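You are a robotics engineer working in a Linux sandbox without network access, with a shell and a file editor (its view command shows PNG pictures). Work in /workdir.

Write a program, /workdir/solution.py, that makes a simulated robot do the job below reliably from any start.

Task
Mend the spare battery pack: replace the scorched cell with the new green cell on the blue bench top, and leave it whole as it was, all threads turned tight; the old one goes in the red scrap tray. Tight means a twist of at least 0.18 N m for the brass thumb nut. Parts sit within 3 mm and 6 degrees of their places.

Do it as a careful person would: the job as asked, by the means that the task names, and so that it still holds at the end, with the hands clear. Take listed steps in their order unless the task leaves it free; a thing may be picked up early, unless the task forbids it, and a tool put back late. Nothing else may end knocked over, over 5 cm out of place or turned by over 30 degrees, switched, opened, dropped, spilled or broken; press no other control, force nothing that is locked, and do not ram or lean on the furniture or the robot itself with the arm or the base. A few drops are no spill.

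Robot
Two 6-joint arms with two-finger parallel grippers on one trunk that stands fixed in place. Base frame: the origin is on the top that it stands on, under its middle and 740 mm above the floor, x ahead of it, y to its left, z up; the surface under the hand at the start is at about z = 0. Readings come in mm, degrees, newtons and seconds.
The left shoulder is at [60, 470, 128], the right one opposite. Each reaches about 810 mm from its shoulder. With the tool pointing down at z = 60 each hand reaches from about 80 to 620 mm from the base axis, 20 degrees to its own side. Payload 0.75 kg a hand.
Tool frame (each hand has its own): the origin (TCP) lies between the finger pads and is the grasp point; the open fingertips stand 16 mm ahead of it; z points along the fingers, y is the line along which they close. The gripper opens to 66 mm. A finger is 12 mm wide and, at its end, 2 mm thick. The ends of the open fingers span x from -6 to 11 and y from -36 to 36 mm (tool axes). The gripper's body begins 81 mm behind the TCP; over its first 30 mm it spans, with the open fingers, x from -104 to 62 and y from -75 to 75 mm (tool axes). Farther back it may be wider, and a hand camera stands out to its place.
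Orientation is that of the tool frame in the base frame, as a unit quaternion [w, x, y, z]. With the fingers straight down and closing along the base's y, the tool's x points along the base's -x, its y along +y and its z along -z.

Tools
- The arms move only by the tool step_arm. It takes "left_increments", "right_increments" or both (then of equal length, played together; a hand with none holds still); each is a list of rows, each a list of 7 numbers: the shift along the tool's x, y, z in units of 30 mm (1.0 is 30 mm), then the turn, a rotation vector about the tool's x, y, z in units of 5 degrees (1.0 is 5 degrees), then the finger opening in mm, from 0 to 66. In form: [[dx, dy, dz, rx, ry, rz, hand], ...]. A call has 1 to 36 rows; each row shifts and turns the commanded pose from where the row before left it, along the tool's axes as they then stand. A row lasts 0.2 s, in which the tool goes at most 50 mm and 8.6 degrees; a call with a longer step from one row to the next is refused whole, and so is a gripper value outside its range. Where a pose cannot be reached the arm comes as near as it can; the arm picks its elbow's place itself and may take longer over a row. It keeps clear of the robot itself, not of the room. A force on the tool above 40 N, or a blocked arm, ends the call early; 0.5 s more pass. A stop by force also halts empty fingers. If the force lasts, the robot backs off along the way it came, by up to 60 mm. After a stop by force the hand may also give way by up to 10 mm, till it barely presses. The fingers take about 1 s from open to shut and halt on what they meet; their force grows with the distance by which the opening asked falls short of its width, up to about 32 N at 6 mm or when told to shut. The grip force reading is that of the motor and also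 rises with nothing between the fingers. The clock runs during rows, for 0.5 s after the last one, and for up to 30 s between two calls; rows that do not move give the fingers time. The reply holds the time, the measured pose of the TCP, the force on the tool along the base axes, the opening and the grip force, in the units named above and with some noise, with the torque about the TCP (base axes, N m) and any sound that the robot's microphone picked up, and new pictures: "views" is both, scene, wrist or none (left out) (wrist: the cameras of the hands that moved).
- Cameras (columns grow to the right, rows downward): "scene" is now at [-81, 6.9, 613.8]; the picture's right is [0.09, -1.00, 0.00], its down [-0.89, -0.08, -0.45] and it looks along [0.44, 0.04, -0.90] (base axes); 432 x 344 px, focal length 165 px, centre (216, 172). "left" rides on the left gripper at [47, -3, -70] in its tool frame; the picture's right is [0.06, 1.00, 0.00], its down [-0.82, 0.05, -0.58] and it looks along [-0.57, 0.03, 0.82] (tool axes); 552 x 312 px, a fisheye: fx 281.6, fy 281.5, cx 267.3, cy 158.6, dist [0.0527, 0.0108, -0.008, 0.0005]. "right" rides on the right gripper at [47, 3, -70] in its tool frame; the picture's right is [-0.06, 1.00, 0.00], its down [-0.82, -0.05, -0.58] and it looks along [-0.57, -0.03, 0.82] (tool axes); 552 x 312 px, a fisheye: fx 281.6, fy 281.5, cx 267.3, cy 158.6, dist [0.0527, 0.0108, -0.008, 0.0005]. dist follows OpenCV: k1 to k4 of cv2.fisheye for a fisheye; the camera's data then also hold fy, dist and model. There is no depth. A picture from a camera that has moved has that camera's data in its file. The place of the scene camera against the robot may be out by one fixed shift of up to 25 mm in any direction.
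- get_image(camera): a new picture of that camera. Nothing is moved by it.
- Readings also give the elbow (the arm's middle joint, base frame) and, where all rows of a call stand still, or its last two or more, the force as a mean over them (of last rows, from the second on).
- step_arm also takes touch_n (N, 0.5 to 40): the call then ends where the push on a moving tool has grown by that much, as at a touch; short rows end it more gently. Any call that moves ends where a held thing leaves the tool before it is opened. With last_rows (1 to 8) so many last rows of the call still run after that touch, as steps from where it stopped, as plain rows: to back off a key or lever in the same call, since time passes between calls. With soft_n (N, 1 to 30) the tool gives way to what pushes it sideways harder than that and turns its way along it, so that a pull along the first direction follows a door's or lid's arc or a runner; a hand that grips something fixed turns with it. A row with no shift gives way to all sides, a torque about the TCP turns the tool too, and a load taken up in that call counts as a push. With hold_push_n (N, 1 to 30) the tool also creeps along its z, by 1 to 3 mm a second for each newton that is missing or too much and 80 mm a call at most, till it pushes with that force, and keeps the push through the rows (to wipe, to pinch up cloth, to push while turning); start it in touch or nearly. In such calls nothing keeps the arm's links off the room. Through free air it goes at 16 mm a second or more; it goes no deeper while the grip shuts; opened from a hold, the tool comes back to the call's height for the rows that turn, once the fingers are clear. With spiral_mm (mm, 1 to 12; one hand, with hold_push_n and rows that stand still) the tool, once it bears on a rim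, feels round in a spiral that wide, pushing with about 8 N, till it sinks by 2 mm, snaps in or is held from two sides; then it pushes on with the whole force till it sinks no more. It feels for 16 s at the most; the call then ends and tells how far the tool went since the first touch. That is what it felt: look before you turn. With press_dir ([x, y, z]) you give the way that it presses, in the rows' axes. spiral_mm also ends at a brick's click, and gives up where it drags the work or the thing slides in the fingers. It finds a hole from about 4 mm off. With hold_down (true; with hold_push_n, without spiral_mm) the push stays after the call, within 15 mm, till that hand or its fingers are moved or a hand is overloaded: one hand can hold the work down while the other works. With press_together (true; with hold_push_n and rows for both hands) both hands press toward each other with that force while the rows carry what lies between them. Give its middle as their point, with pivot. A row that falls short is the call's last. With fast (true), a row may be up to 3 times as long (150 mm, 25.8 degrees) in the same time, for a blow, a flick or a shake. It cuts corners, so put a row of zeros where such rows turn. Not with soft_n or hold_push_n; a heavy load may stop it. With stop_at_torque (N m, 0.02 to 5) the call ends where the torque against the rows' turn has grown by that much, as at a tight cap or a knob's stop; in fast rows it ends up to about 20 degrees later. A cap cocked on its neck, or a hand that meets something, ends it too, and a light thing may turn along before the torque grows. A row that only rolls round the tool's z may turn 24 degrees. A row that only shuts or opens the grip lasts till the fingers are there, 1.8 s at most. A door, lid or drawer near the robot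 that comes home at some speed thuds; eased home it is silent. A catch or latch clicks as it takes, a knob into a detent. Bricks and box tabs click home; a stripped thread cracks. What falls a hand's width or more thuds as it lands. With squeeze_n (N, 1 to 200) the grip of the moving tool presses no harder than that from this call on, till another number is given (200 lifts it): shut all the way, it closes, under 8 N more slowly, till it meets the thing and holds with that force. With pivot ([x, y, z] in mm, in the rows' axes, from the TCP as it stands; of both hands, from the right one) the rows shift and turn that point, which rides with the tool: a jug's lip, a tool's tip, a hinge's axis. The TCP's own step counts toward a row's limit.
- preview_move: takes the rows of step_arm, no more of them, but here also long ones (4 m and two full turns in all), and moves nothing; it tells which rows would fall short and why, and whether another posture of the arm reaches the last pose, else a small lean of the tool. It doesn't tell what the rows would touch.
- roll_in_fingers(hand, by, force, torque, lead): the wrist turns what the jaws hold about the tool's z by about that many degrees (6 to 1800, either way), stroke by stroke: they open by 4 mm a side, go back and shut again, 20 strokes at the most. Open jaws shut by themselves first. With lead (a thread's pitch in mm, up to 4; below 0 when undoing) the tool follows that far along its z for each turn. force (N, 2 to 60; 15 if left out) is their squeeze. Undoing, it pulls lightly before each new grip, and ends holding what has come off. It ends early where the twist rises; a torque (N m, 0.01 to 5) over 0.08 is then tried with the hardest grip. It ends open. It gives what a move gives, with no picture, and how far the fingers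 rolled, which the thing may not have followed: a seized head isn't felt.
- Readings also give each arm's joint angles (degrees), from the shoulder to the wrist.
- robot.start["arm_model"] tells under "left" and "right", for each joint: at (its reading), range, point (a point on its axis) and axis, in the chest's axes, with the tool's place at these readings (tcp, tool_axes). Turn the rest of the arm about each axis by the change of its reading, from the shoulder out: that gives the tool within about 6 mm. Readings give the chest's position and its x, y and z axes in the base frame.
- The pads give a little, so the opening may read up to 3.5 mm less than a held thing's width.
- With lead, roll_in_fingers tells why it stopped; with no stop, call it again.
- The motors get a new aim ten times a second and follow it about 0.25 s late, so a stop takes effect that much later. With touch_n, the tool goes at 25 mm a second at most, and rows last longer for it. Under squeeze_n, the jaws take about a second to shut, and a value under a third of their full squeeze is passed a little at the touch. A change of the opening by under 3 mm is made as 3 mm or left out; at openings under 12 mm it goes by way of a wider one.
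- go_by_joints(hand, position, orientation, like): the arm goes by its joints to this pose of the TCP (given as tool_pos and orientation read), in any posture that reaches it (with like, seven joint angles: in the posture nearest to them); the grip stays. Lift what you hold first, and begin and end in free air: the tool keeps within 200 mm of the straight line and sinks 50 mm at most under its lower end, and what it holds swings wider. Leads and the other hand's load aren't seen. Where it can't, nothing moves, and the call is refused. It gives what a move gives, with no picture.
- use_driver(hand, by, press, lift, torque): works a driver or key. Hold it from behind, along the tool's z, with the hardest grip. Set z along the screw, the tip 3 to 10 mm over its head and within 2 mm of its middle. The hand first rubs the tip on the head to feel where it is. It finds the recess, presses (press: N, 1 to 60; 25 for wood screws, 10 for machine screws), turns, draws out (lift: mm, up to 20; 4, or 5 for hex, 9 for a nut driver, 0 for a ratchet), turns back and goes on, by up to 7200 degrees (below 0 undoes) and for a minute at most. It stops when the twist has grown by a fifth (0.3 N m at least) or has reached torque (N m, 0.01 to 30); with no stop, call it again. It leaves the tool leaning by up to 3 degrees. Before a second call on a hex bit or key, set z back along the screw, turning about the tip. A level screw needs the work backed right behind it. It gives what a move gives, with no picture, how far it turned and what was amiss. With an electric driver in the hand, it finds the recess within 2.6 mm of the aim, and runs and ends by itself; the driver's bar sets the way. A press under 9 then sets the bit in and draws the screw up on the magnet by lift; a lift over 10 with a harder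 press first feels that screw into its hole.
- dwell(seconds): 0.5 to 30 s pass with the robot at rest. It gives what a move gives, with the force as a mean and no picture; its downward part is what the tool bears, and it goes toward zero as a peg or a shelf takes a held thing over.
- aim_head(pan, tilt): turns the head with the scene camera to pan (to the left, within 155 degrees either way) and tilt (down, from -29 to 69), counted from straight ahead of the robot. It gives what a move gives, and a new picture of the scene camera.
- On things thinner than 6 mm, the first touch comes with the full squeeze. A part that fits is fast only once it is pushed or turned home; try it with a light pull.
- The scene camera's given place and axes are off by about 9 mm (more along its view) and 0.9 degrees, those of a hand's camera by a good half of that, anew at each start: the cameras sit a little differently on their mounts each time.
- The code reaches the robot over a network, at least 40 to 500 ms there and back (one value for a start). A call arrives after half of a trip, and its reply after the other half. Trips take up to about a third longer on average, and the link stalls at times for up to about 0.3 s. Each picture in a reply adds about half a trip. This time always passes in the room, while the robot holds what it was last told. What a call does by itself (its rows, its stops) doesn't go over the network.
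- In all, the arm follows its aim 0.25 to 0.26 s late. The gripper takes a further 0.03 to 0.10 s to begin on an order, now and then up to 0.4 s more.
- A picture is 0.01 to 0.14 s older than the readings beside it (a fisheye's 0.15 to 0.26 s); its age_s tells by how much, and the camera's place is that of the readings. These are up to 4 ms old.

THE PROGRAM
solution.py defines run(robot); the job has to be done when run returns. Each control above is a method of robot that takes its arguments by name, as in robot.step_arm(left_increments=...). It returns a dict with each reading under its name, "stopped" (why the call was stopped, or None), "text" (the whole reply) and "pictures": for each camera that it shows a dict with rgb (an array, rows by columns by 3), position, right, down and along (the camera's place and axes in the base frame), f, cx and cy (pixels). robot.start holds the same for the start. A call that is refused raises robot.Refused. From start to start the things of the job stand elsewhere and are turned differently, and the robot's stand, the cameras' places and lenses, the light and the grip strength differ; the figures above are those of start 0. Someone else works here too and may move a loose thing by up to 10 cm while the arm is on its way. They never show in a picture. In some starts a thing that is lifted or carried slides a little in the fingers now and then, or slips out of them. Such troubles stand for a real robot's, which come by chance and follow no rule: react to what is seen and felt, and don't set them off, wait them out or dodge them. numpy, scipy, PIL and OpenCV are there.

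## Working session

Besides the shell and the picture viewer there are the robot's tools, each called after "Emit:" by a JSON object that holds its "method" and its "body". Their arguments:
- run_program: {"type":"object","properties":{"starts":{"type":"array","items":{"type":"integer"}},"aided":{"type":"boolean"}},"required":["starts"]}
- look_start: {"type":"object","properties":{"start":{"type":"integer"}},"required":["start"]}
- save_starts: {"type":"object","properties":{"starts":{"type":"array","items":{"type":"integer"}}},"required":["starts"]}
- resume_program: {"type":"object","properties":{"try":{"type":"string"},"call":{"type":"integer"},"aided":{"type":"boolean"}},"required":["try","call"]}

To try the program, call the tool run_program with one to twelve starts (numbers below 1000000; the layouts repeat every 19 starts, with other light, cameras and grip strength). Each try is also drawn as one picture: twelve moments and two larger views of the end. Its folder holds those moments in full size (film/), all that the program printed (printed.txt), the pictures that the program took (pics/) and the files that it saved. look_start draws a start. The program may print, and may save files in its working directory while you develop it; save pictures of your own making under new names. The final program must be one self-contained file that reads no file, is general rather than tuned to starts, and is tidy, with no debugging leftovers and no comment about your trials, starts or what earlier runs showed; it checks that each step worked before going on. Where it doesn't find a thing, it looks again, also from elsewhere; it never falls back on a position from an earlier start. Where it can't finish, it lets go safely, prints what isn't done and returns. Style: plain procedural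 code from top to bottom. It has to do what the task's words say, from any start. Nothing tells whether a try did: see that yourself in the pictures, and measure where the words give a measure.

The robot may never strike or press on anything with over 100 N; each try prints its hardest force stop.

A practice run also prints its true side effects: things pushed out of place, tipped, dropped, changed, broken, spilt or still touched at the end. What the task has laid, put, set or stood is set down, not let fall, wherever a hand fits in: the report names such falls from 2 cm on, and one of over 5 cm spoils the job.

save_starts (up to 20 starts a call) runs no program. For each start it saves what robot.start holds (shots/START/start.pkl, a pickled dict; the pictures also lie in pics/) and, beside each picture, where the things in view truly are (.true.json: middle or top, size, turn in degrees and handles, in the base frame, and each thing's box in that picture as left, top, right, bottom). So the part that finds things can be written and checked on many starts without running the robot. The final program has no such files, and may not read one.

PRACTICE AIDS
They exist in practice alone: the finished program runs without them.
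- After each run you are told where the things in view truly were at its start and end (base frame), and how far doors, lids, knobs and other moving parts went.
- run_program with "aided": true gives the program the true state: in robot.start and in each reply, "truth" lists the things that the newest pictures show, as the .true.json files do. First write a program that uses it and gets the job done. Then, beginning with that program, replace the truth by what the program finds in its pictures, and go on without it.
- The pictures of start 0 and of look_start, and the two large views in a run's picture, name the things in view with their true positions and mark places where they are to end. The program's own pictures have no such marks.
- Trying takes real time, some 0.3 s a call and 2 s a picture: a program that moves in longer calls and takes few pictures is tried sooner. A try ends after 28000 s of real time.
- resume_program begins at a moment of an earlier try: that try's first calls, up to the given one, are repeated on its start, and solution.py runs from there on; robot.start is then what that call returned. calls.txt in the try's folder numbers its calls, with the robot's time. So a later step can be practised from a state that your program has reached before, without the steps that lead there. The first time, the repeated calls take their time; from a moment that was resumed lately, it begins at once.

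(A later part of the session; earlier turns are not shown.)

```bash
cd /workdir; cat src/i_handle.py
```

```text
# ------------------------------------------------------------------ handling parts

SIDE_GRIP = tool_pose((-4, 0, 19), 0, 90)

# Shifts (along, across) and turns with which a part that does not go in is tried again.
FEELS = ((0, 0, 0), (0, 0, 0), (1.3, 0, 0), (-1.3, 0, 0), (0, 1.3, 0), (0, -1.3, 0), (0, 0, 0.7), (0, 0, -0.7),
         (1.8, 1.8, 0), (-1.8, -1.8, 0), (1.8, -1.8, 0), (-1.8, 1.8, 0))


def jostled(job):
    """Allow for the pack having been pushed a little."""
    for arm in (job.left, job.right):
        arm.doubt[12:, 12:] += np.diag([1.5, 1.5, 0, 0, 0, 0.7]) ** 2


def dress_pack(job):
    """Give the pack the shape that it has with the parts now on it."""
    vacant = job.old.seat is not None and job.old.spot is None and job.new.spot is None
    shape = BASE + [disc(16, CUP_TOP, 83.4, x=x, weight=0.2) for x in SLOT_X if not vacant or x != job.old.seat[0, 3]]
    for name, part in job.parts.items():
        if part.spot is not None:
            shape = (BASE if name == "hood" else shape) + lifted(part.shape, SEAT[name], weight=0.25, loose=True)
    for nut in job.nuts:
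        if nut.spot is not None:
            shape = shape + lifted(NUT, nut.spot[2, 3], nut.spot[0, 3], weight=0.5)
    job.pack.shape = shape
    jostled(job)


def key_points(thing):
    return np.array([(x, 0, 8) for x in STUD_X] if thing.turns == 180 else [(0, 0, 8)], float)


def lies(thing):
    return abs(thing.pose[2, 2]) < 0.7


def top_of(thing):
    return corners_of(thing.shape, thing.pose)[:, 2].max()


def tumble_of(thing):
    """The quarter or half turn about its x that leads from a part's top to the side that is now up."""
    quarters = round(np.arctan2(thing.pose[2, 1], thing.pose[2, 2]) / (np.pi / 2)) if thing.name in TUMBLES else 0
    middle = flat(0, 0, max(b.top for b in thing.shape) / 2)
    return middle @ pose(turn=(-90 * quarters, 0, 0)) @ inv(middle)


def depth_in(shape, place, points):
    """How deep, all told, some points lie in a shape at a pose."""
    local, depth = placed(inv(place), points), 0.0
    for b in shape:
        beyond = np.maximum(abs(local[:, :2] - b.middle) - b.half + b.corner, 0)
        inside = np.minimum(b.corner - norm(beyond, axis=1), b.top - local[:, 2])
        depth += np.maximum(inside + 1, 0).sum()
    return depth


def intrusion(job, thing, points):
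    """How deep some points reach into the trunk and into what else stands on the bench."""
    return depth_in(TRUNK, np.eye(4), points) + sum(
        depth_in(other.shape, other.pose, points) for other in (job.pack, job.tray, *job.parts.values(), *job.nuts)
        if other is not thing and other.spot is None and other.pose is not None)


def top_grip(name, yaw, pitch):
    """The tool's pose in a thing's axes when it holds it from above."""
    return tool_pose((0, 0, GRIPS[name].height), yaw, pitch) @ pose((-2.5, 0, 0))


def grips_on(thing):
    """The tool's poses, in a thing's axes, in which it can take it as it now rests."""
    if "cell" in thing.name and lies(thing):
        return [flat(0, 0, 0, lean) @ flat(-5, 0) @ SIDE_GRIP for lean in range(-30, 31, 15)]
    yaws = range(0, 360, 15) if thing.turns == 360 and thing.spot is None else (0, 180)
    if thing.name == "nut":
        yaws = (90, -90) if lies(thing) else range(0, 360, 15)
    return [tumble_of(thing) @ top_grip(thing.name, yaw, pitch)
            for yaw in yaws for pitch in {"hood": (10, 18), "nut": (0, 15)}.get(thing.name, (0, 10, 18))]


def best_grip(job, arm, thing, grips, places):
    """The grip that has room at the first of some places and that the arm reaches best at all of them."""
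    fingers = [(x, side * (GRIPS[thing.name].opening / 2 + spread), z) for side in (-1, 1)
               for z, xs, spread in ((16, (-6, 11), 4), (-15, (-15, 17), 14), (-45, (-25, 22), 30)) for x in xs]
    hand_points = np.vstack([fingers, GRIPPER_BODY])

    def cost(grip):
        goal = places[0] @ grip
        strain = sum(strain_of(arm, raised(place @ grip, lift))
                     for place in places for lift in (0, SAFE_HEIGHT - place[2, 3]))
        if strain >= 1000:
            return strain
        hand = placed(goal, hand_points)
        unknown = np.clip(1 - map_values(job.leeway, hand) / 25, 0, 1)
        cramped = 3 * intrusion(job, thing, hand) + unknown.sum() + 5 * unknown[:len(fingers)].sum()
        failed = sum(8 * np.exp(-(norm(gap(goal, tried)) / 12) ** 2) for tried in thing.tried)
        return strain + cramped + failed + 0.05 * abs(joints_for(arm, goal)[5]) + 30 * norm(goal[:2, 2])

    best = min(grips, key=cost)
    if intrusion(job, thing, placed(places[0] @ best, hand_points)) > 100:
        raise Trouble(f"the hand has no room round the {thing.name}")
    return best


def refresh(job, arm, thing, picture):
    """Update a thing's pose from a picture, by way of the pack if it sits there."""
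    if thing.spot is None:
        return locate(arm, picture, thing)
    found = locate(arm, picture, job.pack)
    thing.pose = job.pack.pose @ thing.spot
    return found


def approach(job, arm, thing, choose_grip):
    """Bring the open hand round a thing, looking at it anew on the way."""
    for _ in range(6):
        if thing.spot is not None:
            thing.pose = job.pack.pose @ thing.spot
        grip = choose_grip()
        goal = thing.pose @ grip
        thing.tried.append(goal)
        clearance = top_of(thing) - goal[2, 3] + 26
        move_over(arm, raised(goal, clearance + 45))
        if not refresh(job, arm, thing, look(arm)):
            seek(arm, thing if thing.spot is None else job.pack)
            continue
        if norm(gap(goal, thing.pose @ grip)) > 20:
            continue
        for _ in range(3):
            goal = thing.pose @ grip
            settle(arm, raised(goal, clearance), 1.5)
            if not refresh(job, arm, thing, look(arm)):
                break
            miss = norm(gap(goal, thing.pose @ grip)[:3])
            if miss < 2.5 and glide(arm, thing.pose @ grip) < 3:
                settle(arm, thing.pose @ grip, 0.8)
                thing.tried.clear()
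                return
            if not 2.5 <= miss <= 10:
                break
        shift(arm, (0, 0, 40))
        jostled(job)
    raise Trouble(f"the hand does not get round the {thing.name}")


def close_on(arm, thing):
    opening = arm.opening
    set_opening(arm, 0.0, squeeze_n=200)
    if not holds(arm, thing.name):
        set_opening(arm, opening)
        return False
    arm.load, arm.hold, thing.level = thing, inv(tool_now(arm)) @ thing.pose, None
    return True


def look_past_load(arm):
    """Take a picture, see from it how a held thing sits, and mask that out."""
    picture = look(arm)
    if arm.load is not None:
        locate_load(arm, picture)
        mask_load(arm, picture)
    return picture


def spun(hold, grip):
    """A hold on a round thing, with its turn about its own axis counted so that the hand has this grip."""
    return hold @ flat(0, 0, 0, -heading(grip @ hold))


def release(arm):
    """Let go of the load where it is and rise clear of it."""
    thing, arm.load = arm.load, None
    thing.pose = tool_now(arm) @ arm.hold
    set_opening(arm, GRIPS[thing.name].opening)
    shift(arm, (0, 0, top_of(thing) - tool_now(arm)[2, 3] + 70))


def beside_stud(job, nut):
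    """The shift from a nut's stud to the hood's flat top, over which the nut comes and goes in case it falls."""
    return -35 * np.sign(nut.seat[0, 3]) * job.pack.pose[:3, 0]


def lift_off(job, arm):
    """Lift the load clear of the studs."""
    is_nut = arm.load.name == "nut"
    shift(arm, (0, 0, STUD_TOP + (9 if is_nut else 22) - (tool_now(arm) @ arm.hold)[2, 3]))
    if is_nut:
        shift(arm, beside_stud(job, arm.load))


def pick(job, arm, thing, grips=None):
    """Take a thing up and lift it clear; where the fingers meet something else, grip a little higher."""
    def choose_grip():
        places = [thing.pose, job.pack.pose @ thing.seat @ inv(tumble_of(thing))][:2 if thing.turns == 180 else 1]
        return pose(lift * thing.pose[2, :3]) @ best_grip(job, arm, thing, grips or grips_on(thing), places)

    set_opening(arm, max(GRIPS[thing.name].opening, 56))
    for lift in (0, 2, 4):
        approach(job, arm, thing, choose_grip)
        if close_on(arm, thing):
            break
        shift(arm, (0, 0, 45))
    else:
        raise Trouble(f"the {thing.name} cannot be gripped")
    look_past_load(arm)
    if thing.spot is None:
        shift(arm, (0, 0, 30))
    else:
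        thing.spot = None
        dress_pack(job)
        lift_off(job, arm)
    look_past_load(arm)


def set_down(arm, place):
    """Lower the load onto a place and let go; False, with the load still held, if something is in the way."""
    move_over(arm, raised(place @ inv(arm.hold), 30))
    look_past_load(arm)
    if glide(arm, raised(place @ inv(arm.hold), -1.0), 8.0) > 7:
        shift(arm, (0, 0, 30))
        return False
    release(arm)
    return True


def park(job, arm):
    """Set the load down on a free piece of the bench."""
    thing = arm.load
    for _ in range(3):
        place = free_spot(job, arm)
        if set_down(arm, place):
            thing.level = thing.pose[2, 3]
            if not locate(arm, look(arm), thing):
                seek(arm, thing)
            return
        job.free &= norm(GRID - place[:2, 3], axis=2) > 60
    raise Trouble(f"the {thing.name} cannot be set down")


def sight_pack(job, arm, height, needed):
    """With the load in hand, look at the pack from over the load's seat till so many views bear out its place."""
    def cost(view):
        unknown = map_values(job.leeway, footprint(thing.shape, view @ arm.hold)) == 0
        from_trunk = norm(placed(view, [(-104, 0, 0), (0, 0, 0)])[:, :2], axis=1).min()
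        return strain_of(arm, view) + 5 * unknown.sum() - min(from_trunk, 150)

    thing = arm.load
    rolls, offset = {180: ((65, -65), (15, 0, 0)), 360: ((0, 70, -70), (-10, 0, -15)),
                     0: ((0, 70, -70), (30, 0, -25))}[thing.turns]
    for attempt in range(6):
        goal = raised(job.pack.pose @ thing.seat @ inv(arm.hold), height + 5 * attempt)
        views = sorted((pose(goal[:3, 3], rotation((0, 0, roll)) @ goal[:3, :3]) @ pose(offset)
                        @ pose((0, 80 * np.sign(roll) * (thing.name == "hood"), 0)) for roll in rolls), key=cost)
        move_over(arm, views[attempt % 2 if cost(views[1]) < cost(views[0]) + 40 else 0])
        fit = locate(arm, look_past_load(arm), job.pack)
        needed -= fit is not None and fit.tracked
        if not needed:
            return
    raise Trouble(f"the pack does not show beside the {thing.name}")


def lagging(arm, place):
    """How far the held thing, by a fresh picture, stays above a pose at its higher end."""
    look_past_load(arm)
    points = key_points(arm.load)
    log_note('lag', (placed(tool_now(arm) @ arm.hold, points) - placed(place, points)).ravel())  #DEV
    return (placed(tool_now(arm) @ arm.hold, points) - placed(place, points))[:, 2].max()


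def lower_in(arm, place):
    """One try at lowering the load all the way onto a pose; False where it is held up."""
    def tool_at(height):
        return raised(place @ inv(arm.hold), height)

    entry, points = GRIPS[arm.load.name].entry, placed(arm.hold, key_points(arm.load))
    if (tool_now(arm) @ arm.hold)[2, 3] > place[2, 3] + entry + 30:
        settle(arm, tool_at(STUD_TOP + 6 - place[2, 3]), 1.2, points)
        if glide(arm, tool_at(entry + 8), 22.0) > 3:
            return False
        look_past_load(arm)
    settle(arm, tool_at(entry + 3), 0.55, points)
    for height in (entry - 5, 0) if entry > 5 else (0,):
        glide(arm, tool_at(height - 1))
        if lagging(arm, raised(place, height)) > min(2.2, entry / 3.6):
            return False
    return True


def sits_right(job, arm, thing):
    """Does a picture show the part on its seat? The pack is dressed to match."""
    thing.spot, last_seen = thing.seat, thing.pose
    dress_pack(job)
    for roll in (None, 40, -50):
        if roll:
            move_over(arm, viewpoint(arm, last_seen[:3, 3], roll, (-30, 0), 230))
        picture = look(arm)
        if refresh(job, arm, thing, picture):
            seat = thing.pose
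            if locate(arm, picture, thing, 0):
                offsets = placed(thing.pose, key_points(thing)) - placed(seat, key_points(thing))
                log_note('sits', thing.name, offsets.ravel())  #DEV
                if norm(offsets, axis=1).max() < 3:
                    return True
    thing.spot, thing.pose = None, last_seen
    dress_pack(job)
    return False


def insert(job, arm):
    """Put the held part onto its seat in the pack, feeling for the way in, and let go."""
    thing, seat = arm.load, arm.load.seat
    if thing.turns != 180:
        grips = [inv(spun(arm.hold, top_grip(thing.name, yaw, 0)))
                 for yaw in range(0, 360, 15 if thing.name == "nut" else 180)]
        arm.hold = inv(best_grip(job, arm, thing, grips, [job.pack.pose @ seat]))
    hold, over = arm.hold, STUD_TOP - seat[2, 3]
    for number, (along, across, yaw) in enumerate(FEELS):
        sight_pack(job, arm, over + 26, 1 if thing.turns == 180 and number == 0 else 2)
        above = raised(job.pack.pose @ seat @ inv(arm.hold), over + (9 if thing.name == "nut" else 16))
        if thing.name == "nut":
            move_over(arm, pose(beside_stud(job, thing)) @ above)
        travel(arm, above)
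        look_past_load(arm)
        if lower_in(arm, job.pack.pose @ seat @ flat(along, across, 0, yaw)):
            break
        log_note('blocked', number)  #DEV
        lift_off(job, arm)
        look_past_load(arm)
        jostled(job)
        if norm(gap(hold, arm.hold)[3:]) > 9:
            raise Trouble(f"the {thing.name} has swung in the fingers")
    else:
        raise Trouble(f"the {thing.name} does not go onto its seat")
    release(arm)
    if not sits_right(job, arm, thing):
        arm.lost = thing
        raise Trouble(f"the {thing.name} does not sit right")


def locate_offered(arm, thing):
    """Update the pose of a thing that the other hand holds out, which may read it a centimetre off."""
    picture = look(arm)
    fits = [fit_thing(arm, picture, thing, thing.pose @ pose(step)) for step in product((0, -8, 8), repeat=3)]
    fit = max(fits, key=lambda f: f.support)
    log_fits(arm, picture, thing, fits, fit)  #DEV
    if fit.share > 0.55:
        thing.pose = camera_of(arm, picture) @ fit.relative
    return fit.share > 0.55


def hand_over(giver, taker, meeting, grip):
    """One hand holds its load out at a pose over the middle of the bench, and the other takes it with a grip."""
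    thing = giver.load
    opening = min(GRIPS[thing.name].opening + 12.0, 66.0)
    set_opening(taker, opening)
    move_over(taker, meeting @ grip @ pose((0, 0, -130)))
    move_over(giver, meeting @ inv(giver.hold))
    for standoff in (70, 95, 55, 80):
        look_past_load(giver)
        seen = Record(**{**vars(thing), "pose": tool_now(giver) @ giver.hold, "doubt": np.array([4, 4, 3, 1, 1, 1])})
        for distance in (standoff, 36):
            settle(taker, seen.pose @ grip @ pose((0, 0, -distance)), 2.0)
            shown = locate_offered(taker, seen)
        thing.pose = seen.pose
        if shown and glide(taker, thing.pose @ grip) < 3 and close_on(taker, thing):
            giver.load = None
            set_opening(giver, opening)
            shift(giver, -110 * tool_now(giver)[:3, 2], 25.0)
            look_past_load(taker)
            go_home(giver)
            return
        shift(taker, -45 * tool_now(taker)[:3, 2])
    raise Trouble(f"the {taker.name} hand does not get hold of the {thing.name}")
```

```bash
cd /workdir; cat src/_head.py src/c_parts.py src/l_run.py src/f_find.py
```

```text
"""Mend the spare battery pack: swap its scorched cell for the new one and put it together again.

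The two thumb nuts, the hood, the board and the spacer come off and wait on the bench. The scorched cell goes
into the scrap tray and the new one into its slot, the right way up. Then all goes back and the nuts are turned tight.
Things are found by fitting their outlines to the hand cameras' pictures, which also calibrates the arms.
"""
from itertools import product
from types import SimpleNamespace as Record

import cv2
import numpy as np
from numpy.linalg import inv, norm
from scipy.linalg import block_diag
from scipy.spatial.transform import Rotation



# ------------------------------------------------------------------ the things of the job
# Each shape has its origin under its middle and its x along its length.

STUD_X, STUD_TOP, CUP_TOP = (-92.0, 92.0), 126.0, 28.0
SLOT_X = (-60.0, -20.0, 20.0, 60.0)
SEAT = {"cell": 14.0, "spacer": 76.0, "board": 84.7, "hood": 14.0, "nut": 116.0}
CELL_LENGTH, CRADLE_HEIGHT, TRAY_FLOOR = 70.0, 22.0, 4.0
NUT_REST = 122.0
LYING = pose(turn=(0, 90, 0)) @ flat(0, 0, -CELL_LENGTH / 2)

NUT = [disc(13, 5, 15.35, "yellow"), disc(7, 0, 5), *(disc(3.15, z, z, weight=2) for z in (0, 16))]
HOOD = [block(110.6, 27.5, 4.4, 0.4, 102, "grey"), *(disc(3.7, 102, 102, x=x) for x in STUD_X)]
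BOARD = [block(102.8, 18.9, 3.4, 5.3, 6.4, "green"), block(15.5, 12, 0.5, 6.4, 22.5, weight=0.4),
         *(disc(3.6, 6.4, 6.4, x=x) for x in STUD_X)]
SPACER = [block(105, 22, 4.6, 0.2, 13.4, "yellow"), *(disc(9.3, 13.4, 13.4, x=x) for x in SLOT_X),
          *(disc(3.5, 13.4, 13.4, x=x) for x in STUD_X), *(disc(16.6, 0.2, 0.2, x=x) for x in SLOT_X)]
NEW_CELL = [disc(16, 0.6, 55, "green"), disc(16, 55, 69.4, "red"), disc(13, 0, 0.6), disc(7, 69.4, 70.2)]
OLD_CELL = [disc(16, 0.6, 69.4, "brown")]
TRAY = [block(65, 55, 10, 1, 32, "red")]
BASE = [block(119.9, 45.8, 3.6, 3.3, 12, "dark"), *(disc(2.65, 14, STUD_TOP, x=x) for x in STUD_X),
        *(disc(18.7, 14, CUP_TOP, x=x, weight=0) for x in SLOT_X)]

# The gripper's body as a rectangle, and the trunk, thinned by as much as that rectangle is too wide.
GRIPPER_BODY = np.mgrid[-104:63:20.75, -75:76:18.75, -81:-80].reshape(3, -1).T
TRUNK = [disc(60, 0, 110), disc(16, 110, 600)]

# How each is held from above: the tool's height over its foot, the widths by which it can be taken,
# the opening that frees it, and how high over its seat it first meets the studs or the cup's rim.
GRIPS = {"nut": Record(height=20, widths=(26,), opening=42, entry=4),
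         "hood": Record(height=95, widths=(55,), opening=66, entry=13),
         "board": Record(height=26.5, widths=(24, 38, 17), opening=54, entry=36.5),
         "spacer": Record(height=18.5, widths=(44,), opening=60, entry=42),
         "old cell": Record(height=65, widths=(32,), opening=46, entry=14),
         "new cell": Record(height=65, widths=(32,), opening=46, entry=14)}

# The turns about its x at which a part that has tumbled stays lying.
TUMBLES = {"board": (180, 114, -114), "spacer": (180,), "nut": (90, 180)}

# ------------------------------------------------------------------ the job

def new_job(robot):
    job = Record(left=new_arm(robot, "left"), right=new_arm(robot, "right"), free=np.zeros(GRID.shape[:2], bool),
                 pack=new_thing("pack", BASE, 180, level=0), tray=new_thing("scrap tray", TRAY, 180, level=0),
                 old=new_thing("old cell", OLD_CELL, 360),
                 new=new_thing("new cell", NEW_CELL, 360, level=CRADLE_HEIGHT),
                 nuts=[new_thing("nut", NUT, 0, flat(x, 0, NUT_REST)) for x in STUD_X],
                 parts={name: new_thing(name, shape, 180, flat(0, 0, SEAT[name]))
                        for name, shape in (("spacer", SPACER), ("board", BOARD), ("hood", HOOD))})
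    job.pack.doubt = np.array([8, 8, 0.3, 0.15, 0.15, 4])
    for nut in job.nuts:
        nut.spot = raised(nut.seat, SEAT["nut"] - NUT_REST)
    dress_pack(job)
    return job


def look_round(job):
    """Calibrate both arms; turning the right one's first joint makes them agree on where the pack is."""
    go_home(job.right)
    survey(job, job.left)
    go_home(job.left)
    agreed = job.pack.pose
    survey(job, job.right)
    swing = bearing(job.right, agreed[:3, 3]) - bearing(job.right, job.pack.pose[:3, 3])
    log_note('swing', swing, gap(agreed, job.pack.pose))  #DEV
    if norm(gap(agreed, job.pack.pose)[:2]) < 25:
        job.right.errors[0] += swing * job.right.axes[0, 2]
        job.pack.pose, job.pack.watcher = agreed, None
    for thing in [*job.parts.values(), *job.nuts]:
        thing.pose = job.pack.pose @ thing.spot


def take_off_nut(job, nut):
    arm = use(job, nut_arm(job, nut))
    if nut.spot is not None:
        unscrew(job, arm, nut)
    pick(job, arm, nut)
    park(job, arm)


def take_off(job, part):
    pick(job, use(job, job.left), part)
    park(job, job.left)


def put_back(job, part):
    if part.spot is None:
        pick(job, use(job, job.left), part)
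        insert(job, job.left)


def put_back_nut(job, nut):
    if nut.spot is None:
        arm = use(job, min((job.left, job.right), key=lambda arm: radius_of(arm, nut.pose[:3, 3])))
        pick(job, arm, nut)
        insert(job, arm)
    screw_down(job, use(job, nut_arm(job, nut)), nut)


def steps_of(job):
    parts = job.parts
    return [("look round", look_round, ()),
            *(("take off a nut", take_off_nut, (nut,)) for nut in job.nuts),
            *((f"take off the {name}", take_off, (parts[name],)) for name in ("hood", "board", "spacer")),
            ("find the scorched cell and the tray", find_scorched_cell, ()),
            ("scrap the old cell", scrap_old_cell, ()),
            ("fit the new cell", fit_new_cell, ()),
            *((f"put back the {name}", put_back, (parts[name],)) for name in ("spacer", "board", "hood")),
            *(("screw on a nut", put_back_nut, (nut,)) for nut in job.nuts)]


def persist(job, step, things):
    """Do a step; after a slip or a hitch, take stock and begin it again."""
    for tries_left in reversed(range(6)):
        try:
            take_stock(job)
            return step(job, *things)
        except Trouble as trouble:
            if not tries_left:
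                raise
            print(f"Trying again: {trouble}.")
            log_note('! AGAIN', trouble)  #DEV


def let_go(job):
    """Set down whatever is held and draw the hands back."""
    for arm in (job.left, job.right):
        try:
            if arm.load is not None:
                park(job, use(job, arm))
            set_opening(arm, 66.0)
            go_home(arm)
        except (Trouble, arm.robot.Refused) as trouble:
            print(f"The {arm.name} hand is not clear: {trouble}.")


def run(robot):
    job = new_job(robot)
    job = dev_start(robot, job)  #DEV
    steps = steps_of(job)
    for number, (_, step, things) in enumerate(steps):
        if dev_skip(job, number, _): continue  #DEV
        try:
            persist(job, step, things)
        except (Trouble, robot.Refused) as trouble:
            print(f"Stopped: {trouble}. Not done: {', '.join(name for name, _, _ in steps[number:])}.")
            log_note('STOPPED', trouble.args[0], traceback.format_exc()[-900:]); look(job.left); look(job.right)  #DEV
            break
    else:
        print("The pack is mended.")
    let_go(job)

# ------------------------------------------------------------------ finding things

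def new_thing(name, shape, turns, seat=None, level=None):
    """turns: through how many degrees about the upright the thing has to be sought.

    seat is its pose in the pack when it is put on; spot is its pose there now, or None while it is off.
    level is the height at which it rests flat, if that is known; watcher is the arm that saw it last;
    tried lists the tool's poses in which it has been reached for in vain.
    """
    return Record(name=name, shape=shape, turns=turns, pose=None, seat=seat, spot=seat, level=level, watcher=None,
                  doubt=np.array([8, 8, 1.5, 0.6, 0.6, 4]), tried=[])


def corners_of(shape, place):
    return np.vstack([placed(place, np.c_[plan, np.full(len(plan), z)])
                      for b in shape for plan in [outline(b, 8)[0]] for z in (b.bottom, b.top)])


def rests_of(thing):
    """The poses in which a thing comes to rest on a level surface."""
    if "cell" in thing.name:
        return [raised(LYING, 16), np.eye(4)]
    tumbled = [pose(turn=(angle, 0, 0)) for angle in TUMBLES.get(thing.name, ())]
    return [np.eye(4)] + [raised(turn, -corners_of(thing.shape, turn)[:, 2].min()) for turn in tumbled]


def levelled(place, level):
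    """The nearest pose at a height that stands upright or lies flat, unless it clearly leans."""
    axis, steep = place[:3, 2], abs(place[2, 2])
    wanted = axis * (steep < 0.7, steep < 0.7, steep > 0.3)
    return pose((*place[:2, 3], level), rotation(np.degrees(np.cross(axis, wanted / norm(wanted)))) @ place[:3, :3])


def colour_probes(shape):
    """Points that should and should not show a colour: (colour, points, weight) for each group."""
    groups = []
    for b in shape:
        if b.colour is None:
            continue
        plan, normals = outline(b, b.half.sum() / 7)
        inside = np.vstack([plan - 3 * normals, (plan[::2] - b.middle) * (0.8, 0.4) + b.middle])
        inset = min(3, (b.top - b.bottom) / 4)
        for z in (b.bottom + inset, b.top - inset):
            for ring, weight in ((inside, 1.0), (plan + 5 * normals, -0.5)):
                groups.append((b.colour, np.c_[ring, np.full(len(ring), z)], weight / len(ring)))
    return groups


def telling(shape, colour, points, weight, eye):
    """Which probes tell something from this eye: inner ones not hidden, outer ones off the outline."""
    shown = np.ones(len(points), bool)
    for b in shape:
        if b.top > b.bottom and (b.colour == colour) == (weight < 0):
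            shown &= ~hidden_by(b, points if weight > 0 else 3 * points - 2 * eye, eye)
    return points[shown]


def colour_votes(picture, colour, pixels):
    """1 where the colour shows, -1 where it does not and 0 where nothing can be seen."""
    return sample((2 * picture.colours[colour].astype(np.float32) - 1) * picture.clear, pixels)


def colour_match(picture, shape, relative):
    """How well the colours agree with a shape at a pose in the camera's axes, from -1 to 1."""
    agreed, seen = 0.0, 1e-6
    for colour, points, weight in colour_probes(shape):
        points = telling(shape, colour, points, weight, inv(relative)[:3, 3])
        if len(points):
            pixels = project(picture, placed(relative, points))
            agreed += weight * colour_votes(picture, colour, pixels).sum()
            seen += abs(weight) * sample(picture.clear, pixels).sum()
    return agreed / seen


def search(picture, camera, thing, around, span, count=3):
    """The likeliest poses of a thing by its colours, shifted by up to span and turned from a pose."""
    cell = 2.0 if span < 130 else 4.0
    reach, size = int(140 / cell), 2 * int(span / cell) + 1
    steps = (np.arange(size + 2 * reach) - reach - size // 2) * cell
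    yaws = np.arange(0, max(thing.turns, 1), 4.0) - thing.turns // 8 * 4
    scores, total, layers = np.zeros((len(yaws), size, size), np.float32), 1e-6, {}
    origin, attitude = flat(*around[:3, 3]), pose(turn=around[:3, :3])
    for colour, points, weight in colour_probes(thing.shape):
        if weight > 0:
            points = telling(thing.shape, colour, points, weight, 1e5 * around[2, :3])
        points = placed(attitude, points)
        total += abs(weight) * len(points)
        turned = np.rint([placed(flat(0, 0, 0, yaw), points)[:, :2] / cell for yaw in yaws]).astype(int) + reach
        for k, height in enumerate(np.rint(points[:, 2] / 3) * 3):
            if (colour, height) not in layers:
                plane = np.stack(np.broadcast_arrays(steps[:, None], steps, height), -1)
                layers[colour, height] = colour_votes(
                    picture, colour, project(picture, placed(inv(camera) @ origin, plane)))
            layer = layers[colour, height] * np.float32(weight)
            for score, (i, j) in zip(scores, turned[:, k]):
                score += layer[i:i + size, j:j + size]
    steps = steps[reach:reach + size]
    best = scores.max(0) / total - 0.1 * np.hypot(steps[:, None], steps) / span
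    poses = []
    while len(poses) < count and best.max() > 0.05:
        i, j = np.unravel_index(best.argmax(), best.shape)
        poses.append(origin @ flat(steps[i], steps[j], 0, yaws[scores[:, i, j].argmax()]) @ attitude)
        best[np.hypot(steps[:, None] - steps[i], steps - steps[j]) < 14] = -1
    return poses


def rated(picture, shape, fit, relative):
    fit.relative, fit.colour = relative, colour_match(picture, shape, relative)
    enough = fit.support > np.clip(shape[0].half[0], 18, 30)
    fit.good = enough and fit.share > 0.5 and fit.colour > 0.4 or fit.share > 0.66 and fit.support > 40
    fit.merit = fit.support * (0.7 + max(fit.colour, 0))
    return fit


def fit_thing(arm, picture, thing, place, tracked=False, wrist=(0, 0)):
    """Fit a thing's pose, and with it the arm's errors, to a picture."""
    doubt = arm.doubt.copy()
    if not tracked:
        place = place if thing.level is None else levelled(place, thing.level)
        upright = np.kron(np.eye(2), place[:3, :3])
        doubt[12:], doubt[:, 12:] = 0, 0
        doubt[12:, 12:] = upright.T @ np.diag(thing.doubt ** 2) @ upright
    moved = norm((picture.joints - arm.last_view)[:5])
    doubt += np.diag(np.r_[np.full(6, 0.0004 + 0.00001 * moved ** 2), np.zeros(6), 0.04, 0.04, 0, 0, 0, 0.01])

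    def seen_from(state):
        return inv(camera_of(arm, picture, state)) @ nudged(place, state[12:])

    prior = np.r_[arm.errors, np.zeros(6)]
    start = prior + np.r_[0, 0, 0, wrist, np.zeros(13)]
    fit = fit_edges(picture, lambda eye: visible_edges(thing.shape, eye), seen_from, prior, doubt, start,
                    NEAR_REACHES if tracked else WIDE_REACHES)
    fit.pose, fit.tracked = nudged(place, fit.state[12:]), tracked
    return rated(picture, thing.shape, fit, seen_from(fit.state))


def locate(arm, picture, thing, span=110, around=None):
    """Update a thing's pose from a picture, if it shows there. Views of the pack also calibrate the arm."""
    is_pack, around = thing.name == "pack", thing.pose if around is None else around
    starts = search(picture, camera_of(arm, picture), thing, around, span) if span else []
    fits = [fit_thing(arm, picture, thing, place) for place in starts]
    if fits and thing.turns == 180:
        first = max(fits, key=lambda f: f.merit)
        long = thing.shape[0].half[0] > 80
        variant = flat(slide_to_edges(picture, thing.shape, first.relative), 0) if long else flat(0, 0, 0, 90)
        fits.append(fit_thing(arm, picture, thing, first.pose @ variant))
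    if thing.pose is not None:
        fits.append(fit_thing(arm, picture, thing, thing.pose, is_pack and thing.watcher is arm))
        fits[-1].merit *= 1.4 if fits[-1].tracked else 1.15
    if is_pack and thing.pose is not None and arm.sightings < 3 and all(f.share < 0.75 for f in fits):
        fits += [fit_thing(arm, picture, thing, thing.pose, wrist=wrist)
                 for wrist in np.mgrid[-7.5:7.6:1.5, -7.5:7.6:1.5].reshape(2, -1).T]
    fit = max((f for f in fits if f.good), key=lambda f: f.merit, default=None)
    log_fits(arm, picture, thing, fits, fit)  #DEV
    if fit and is_pack:
        arm.errors, arm.doubt, arm.last_view = fit.state[:12], fit.covariance, picture.joints
        arm.sightings += 1
    if fit:
        thing.pose, thing.watcher = camera_of(arm, picture) @ fit.relative, arm
    return fit


def locate_load(arm, picture):
    """Update how the held thing sits in the fingers: as before, slid down, or swung between the pads."""
    shape, camera = arm.load.shape, inv(mount_of(arm))
    down = np.r_[-tool_now(arm)[2, :3] * (1, 0, 1), 0, 0, 0]

    def seen_from(state):
        return camera @ pose(state[:3], state[3:]) @ arm.hold

    def attempt(doubt, start=None):
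        fit = fit_edges(picture, lambda eye: visible_edges(shape, eye, 1.5), seen_from, np.zeros(6), doubt, start)
        return rated(picture, shape, fit, seen_from(fit.state))

    fits = [attempt(0.7 ** 2 * np.eye(6))]
    fits[0].merit *= 1.15
    if fits[0].share < 0.75 or norm(fits[0].state) > 1.2:
        swing = 4.0 if arm.load.turns == 180 else 1.2
        loose = np.diag([1.2, 0.7, 1.2, 0.7, swing, 0.7]) ** 2 + 5 ** 2 * np.outer(down, down)
        fits += [attempt(loose, slide * down + (0, 0, 0, 0, pitch, 0))
                 for slide in (0, -4, 4, 8) for pitch in (0, -1.5 * swing, 1.5 * swing)]
    fit = max((f for f in fits if f.good), key=lambda f: f.merit, default=None)
    log_hold(arm, picture, fits, fit)  #DEV
    if fit:
        arm.hold = inv(camera) @ fit.relative
    return fit is not None


def mask_load(arm, picture):
    covered = np.zeros(picture.clear.shape, np.uint8)
    relative = inv(mount_of(arm)) @ arm.hold
    for b in arm.load.shape:
        plan, _ = outline(b, 8)
        for z in np.linspace(b.bottom, b.top, int((b.top - b.bottom) / 6) + 2):
            pixels = project(picture, placed(relative, np.c_[plan, np.full(len(plan), z)]))
            cv2.fillPoly(covered, [np.clip(pixels, -3000, 3000).astype(np.int32)], 1)
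    picture.clear = picture.clear * (1 - cv2.dilate(covered, np.ones((9, 9), np.uint8)))
```

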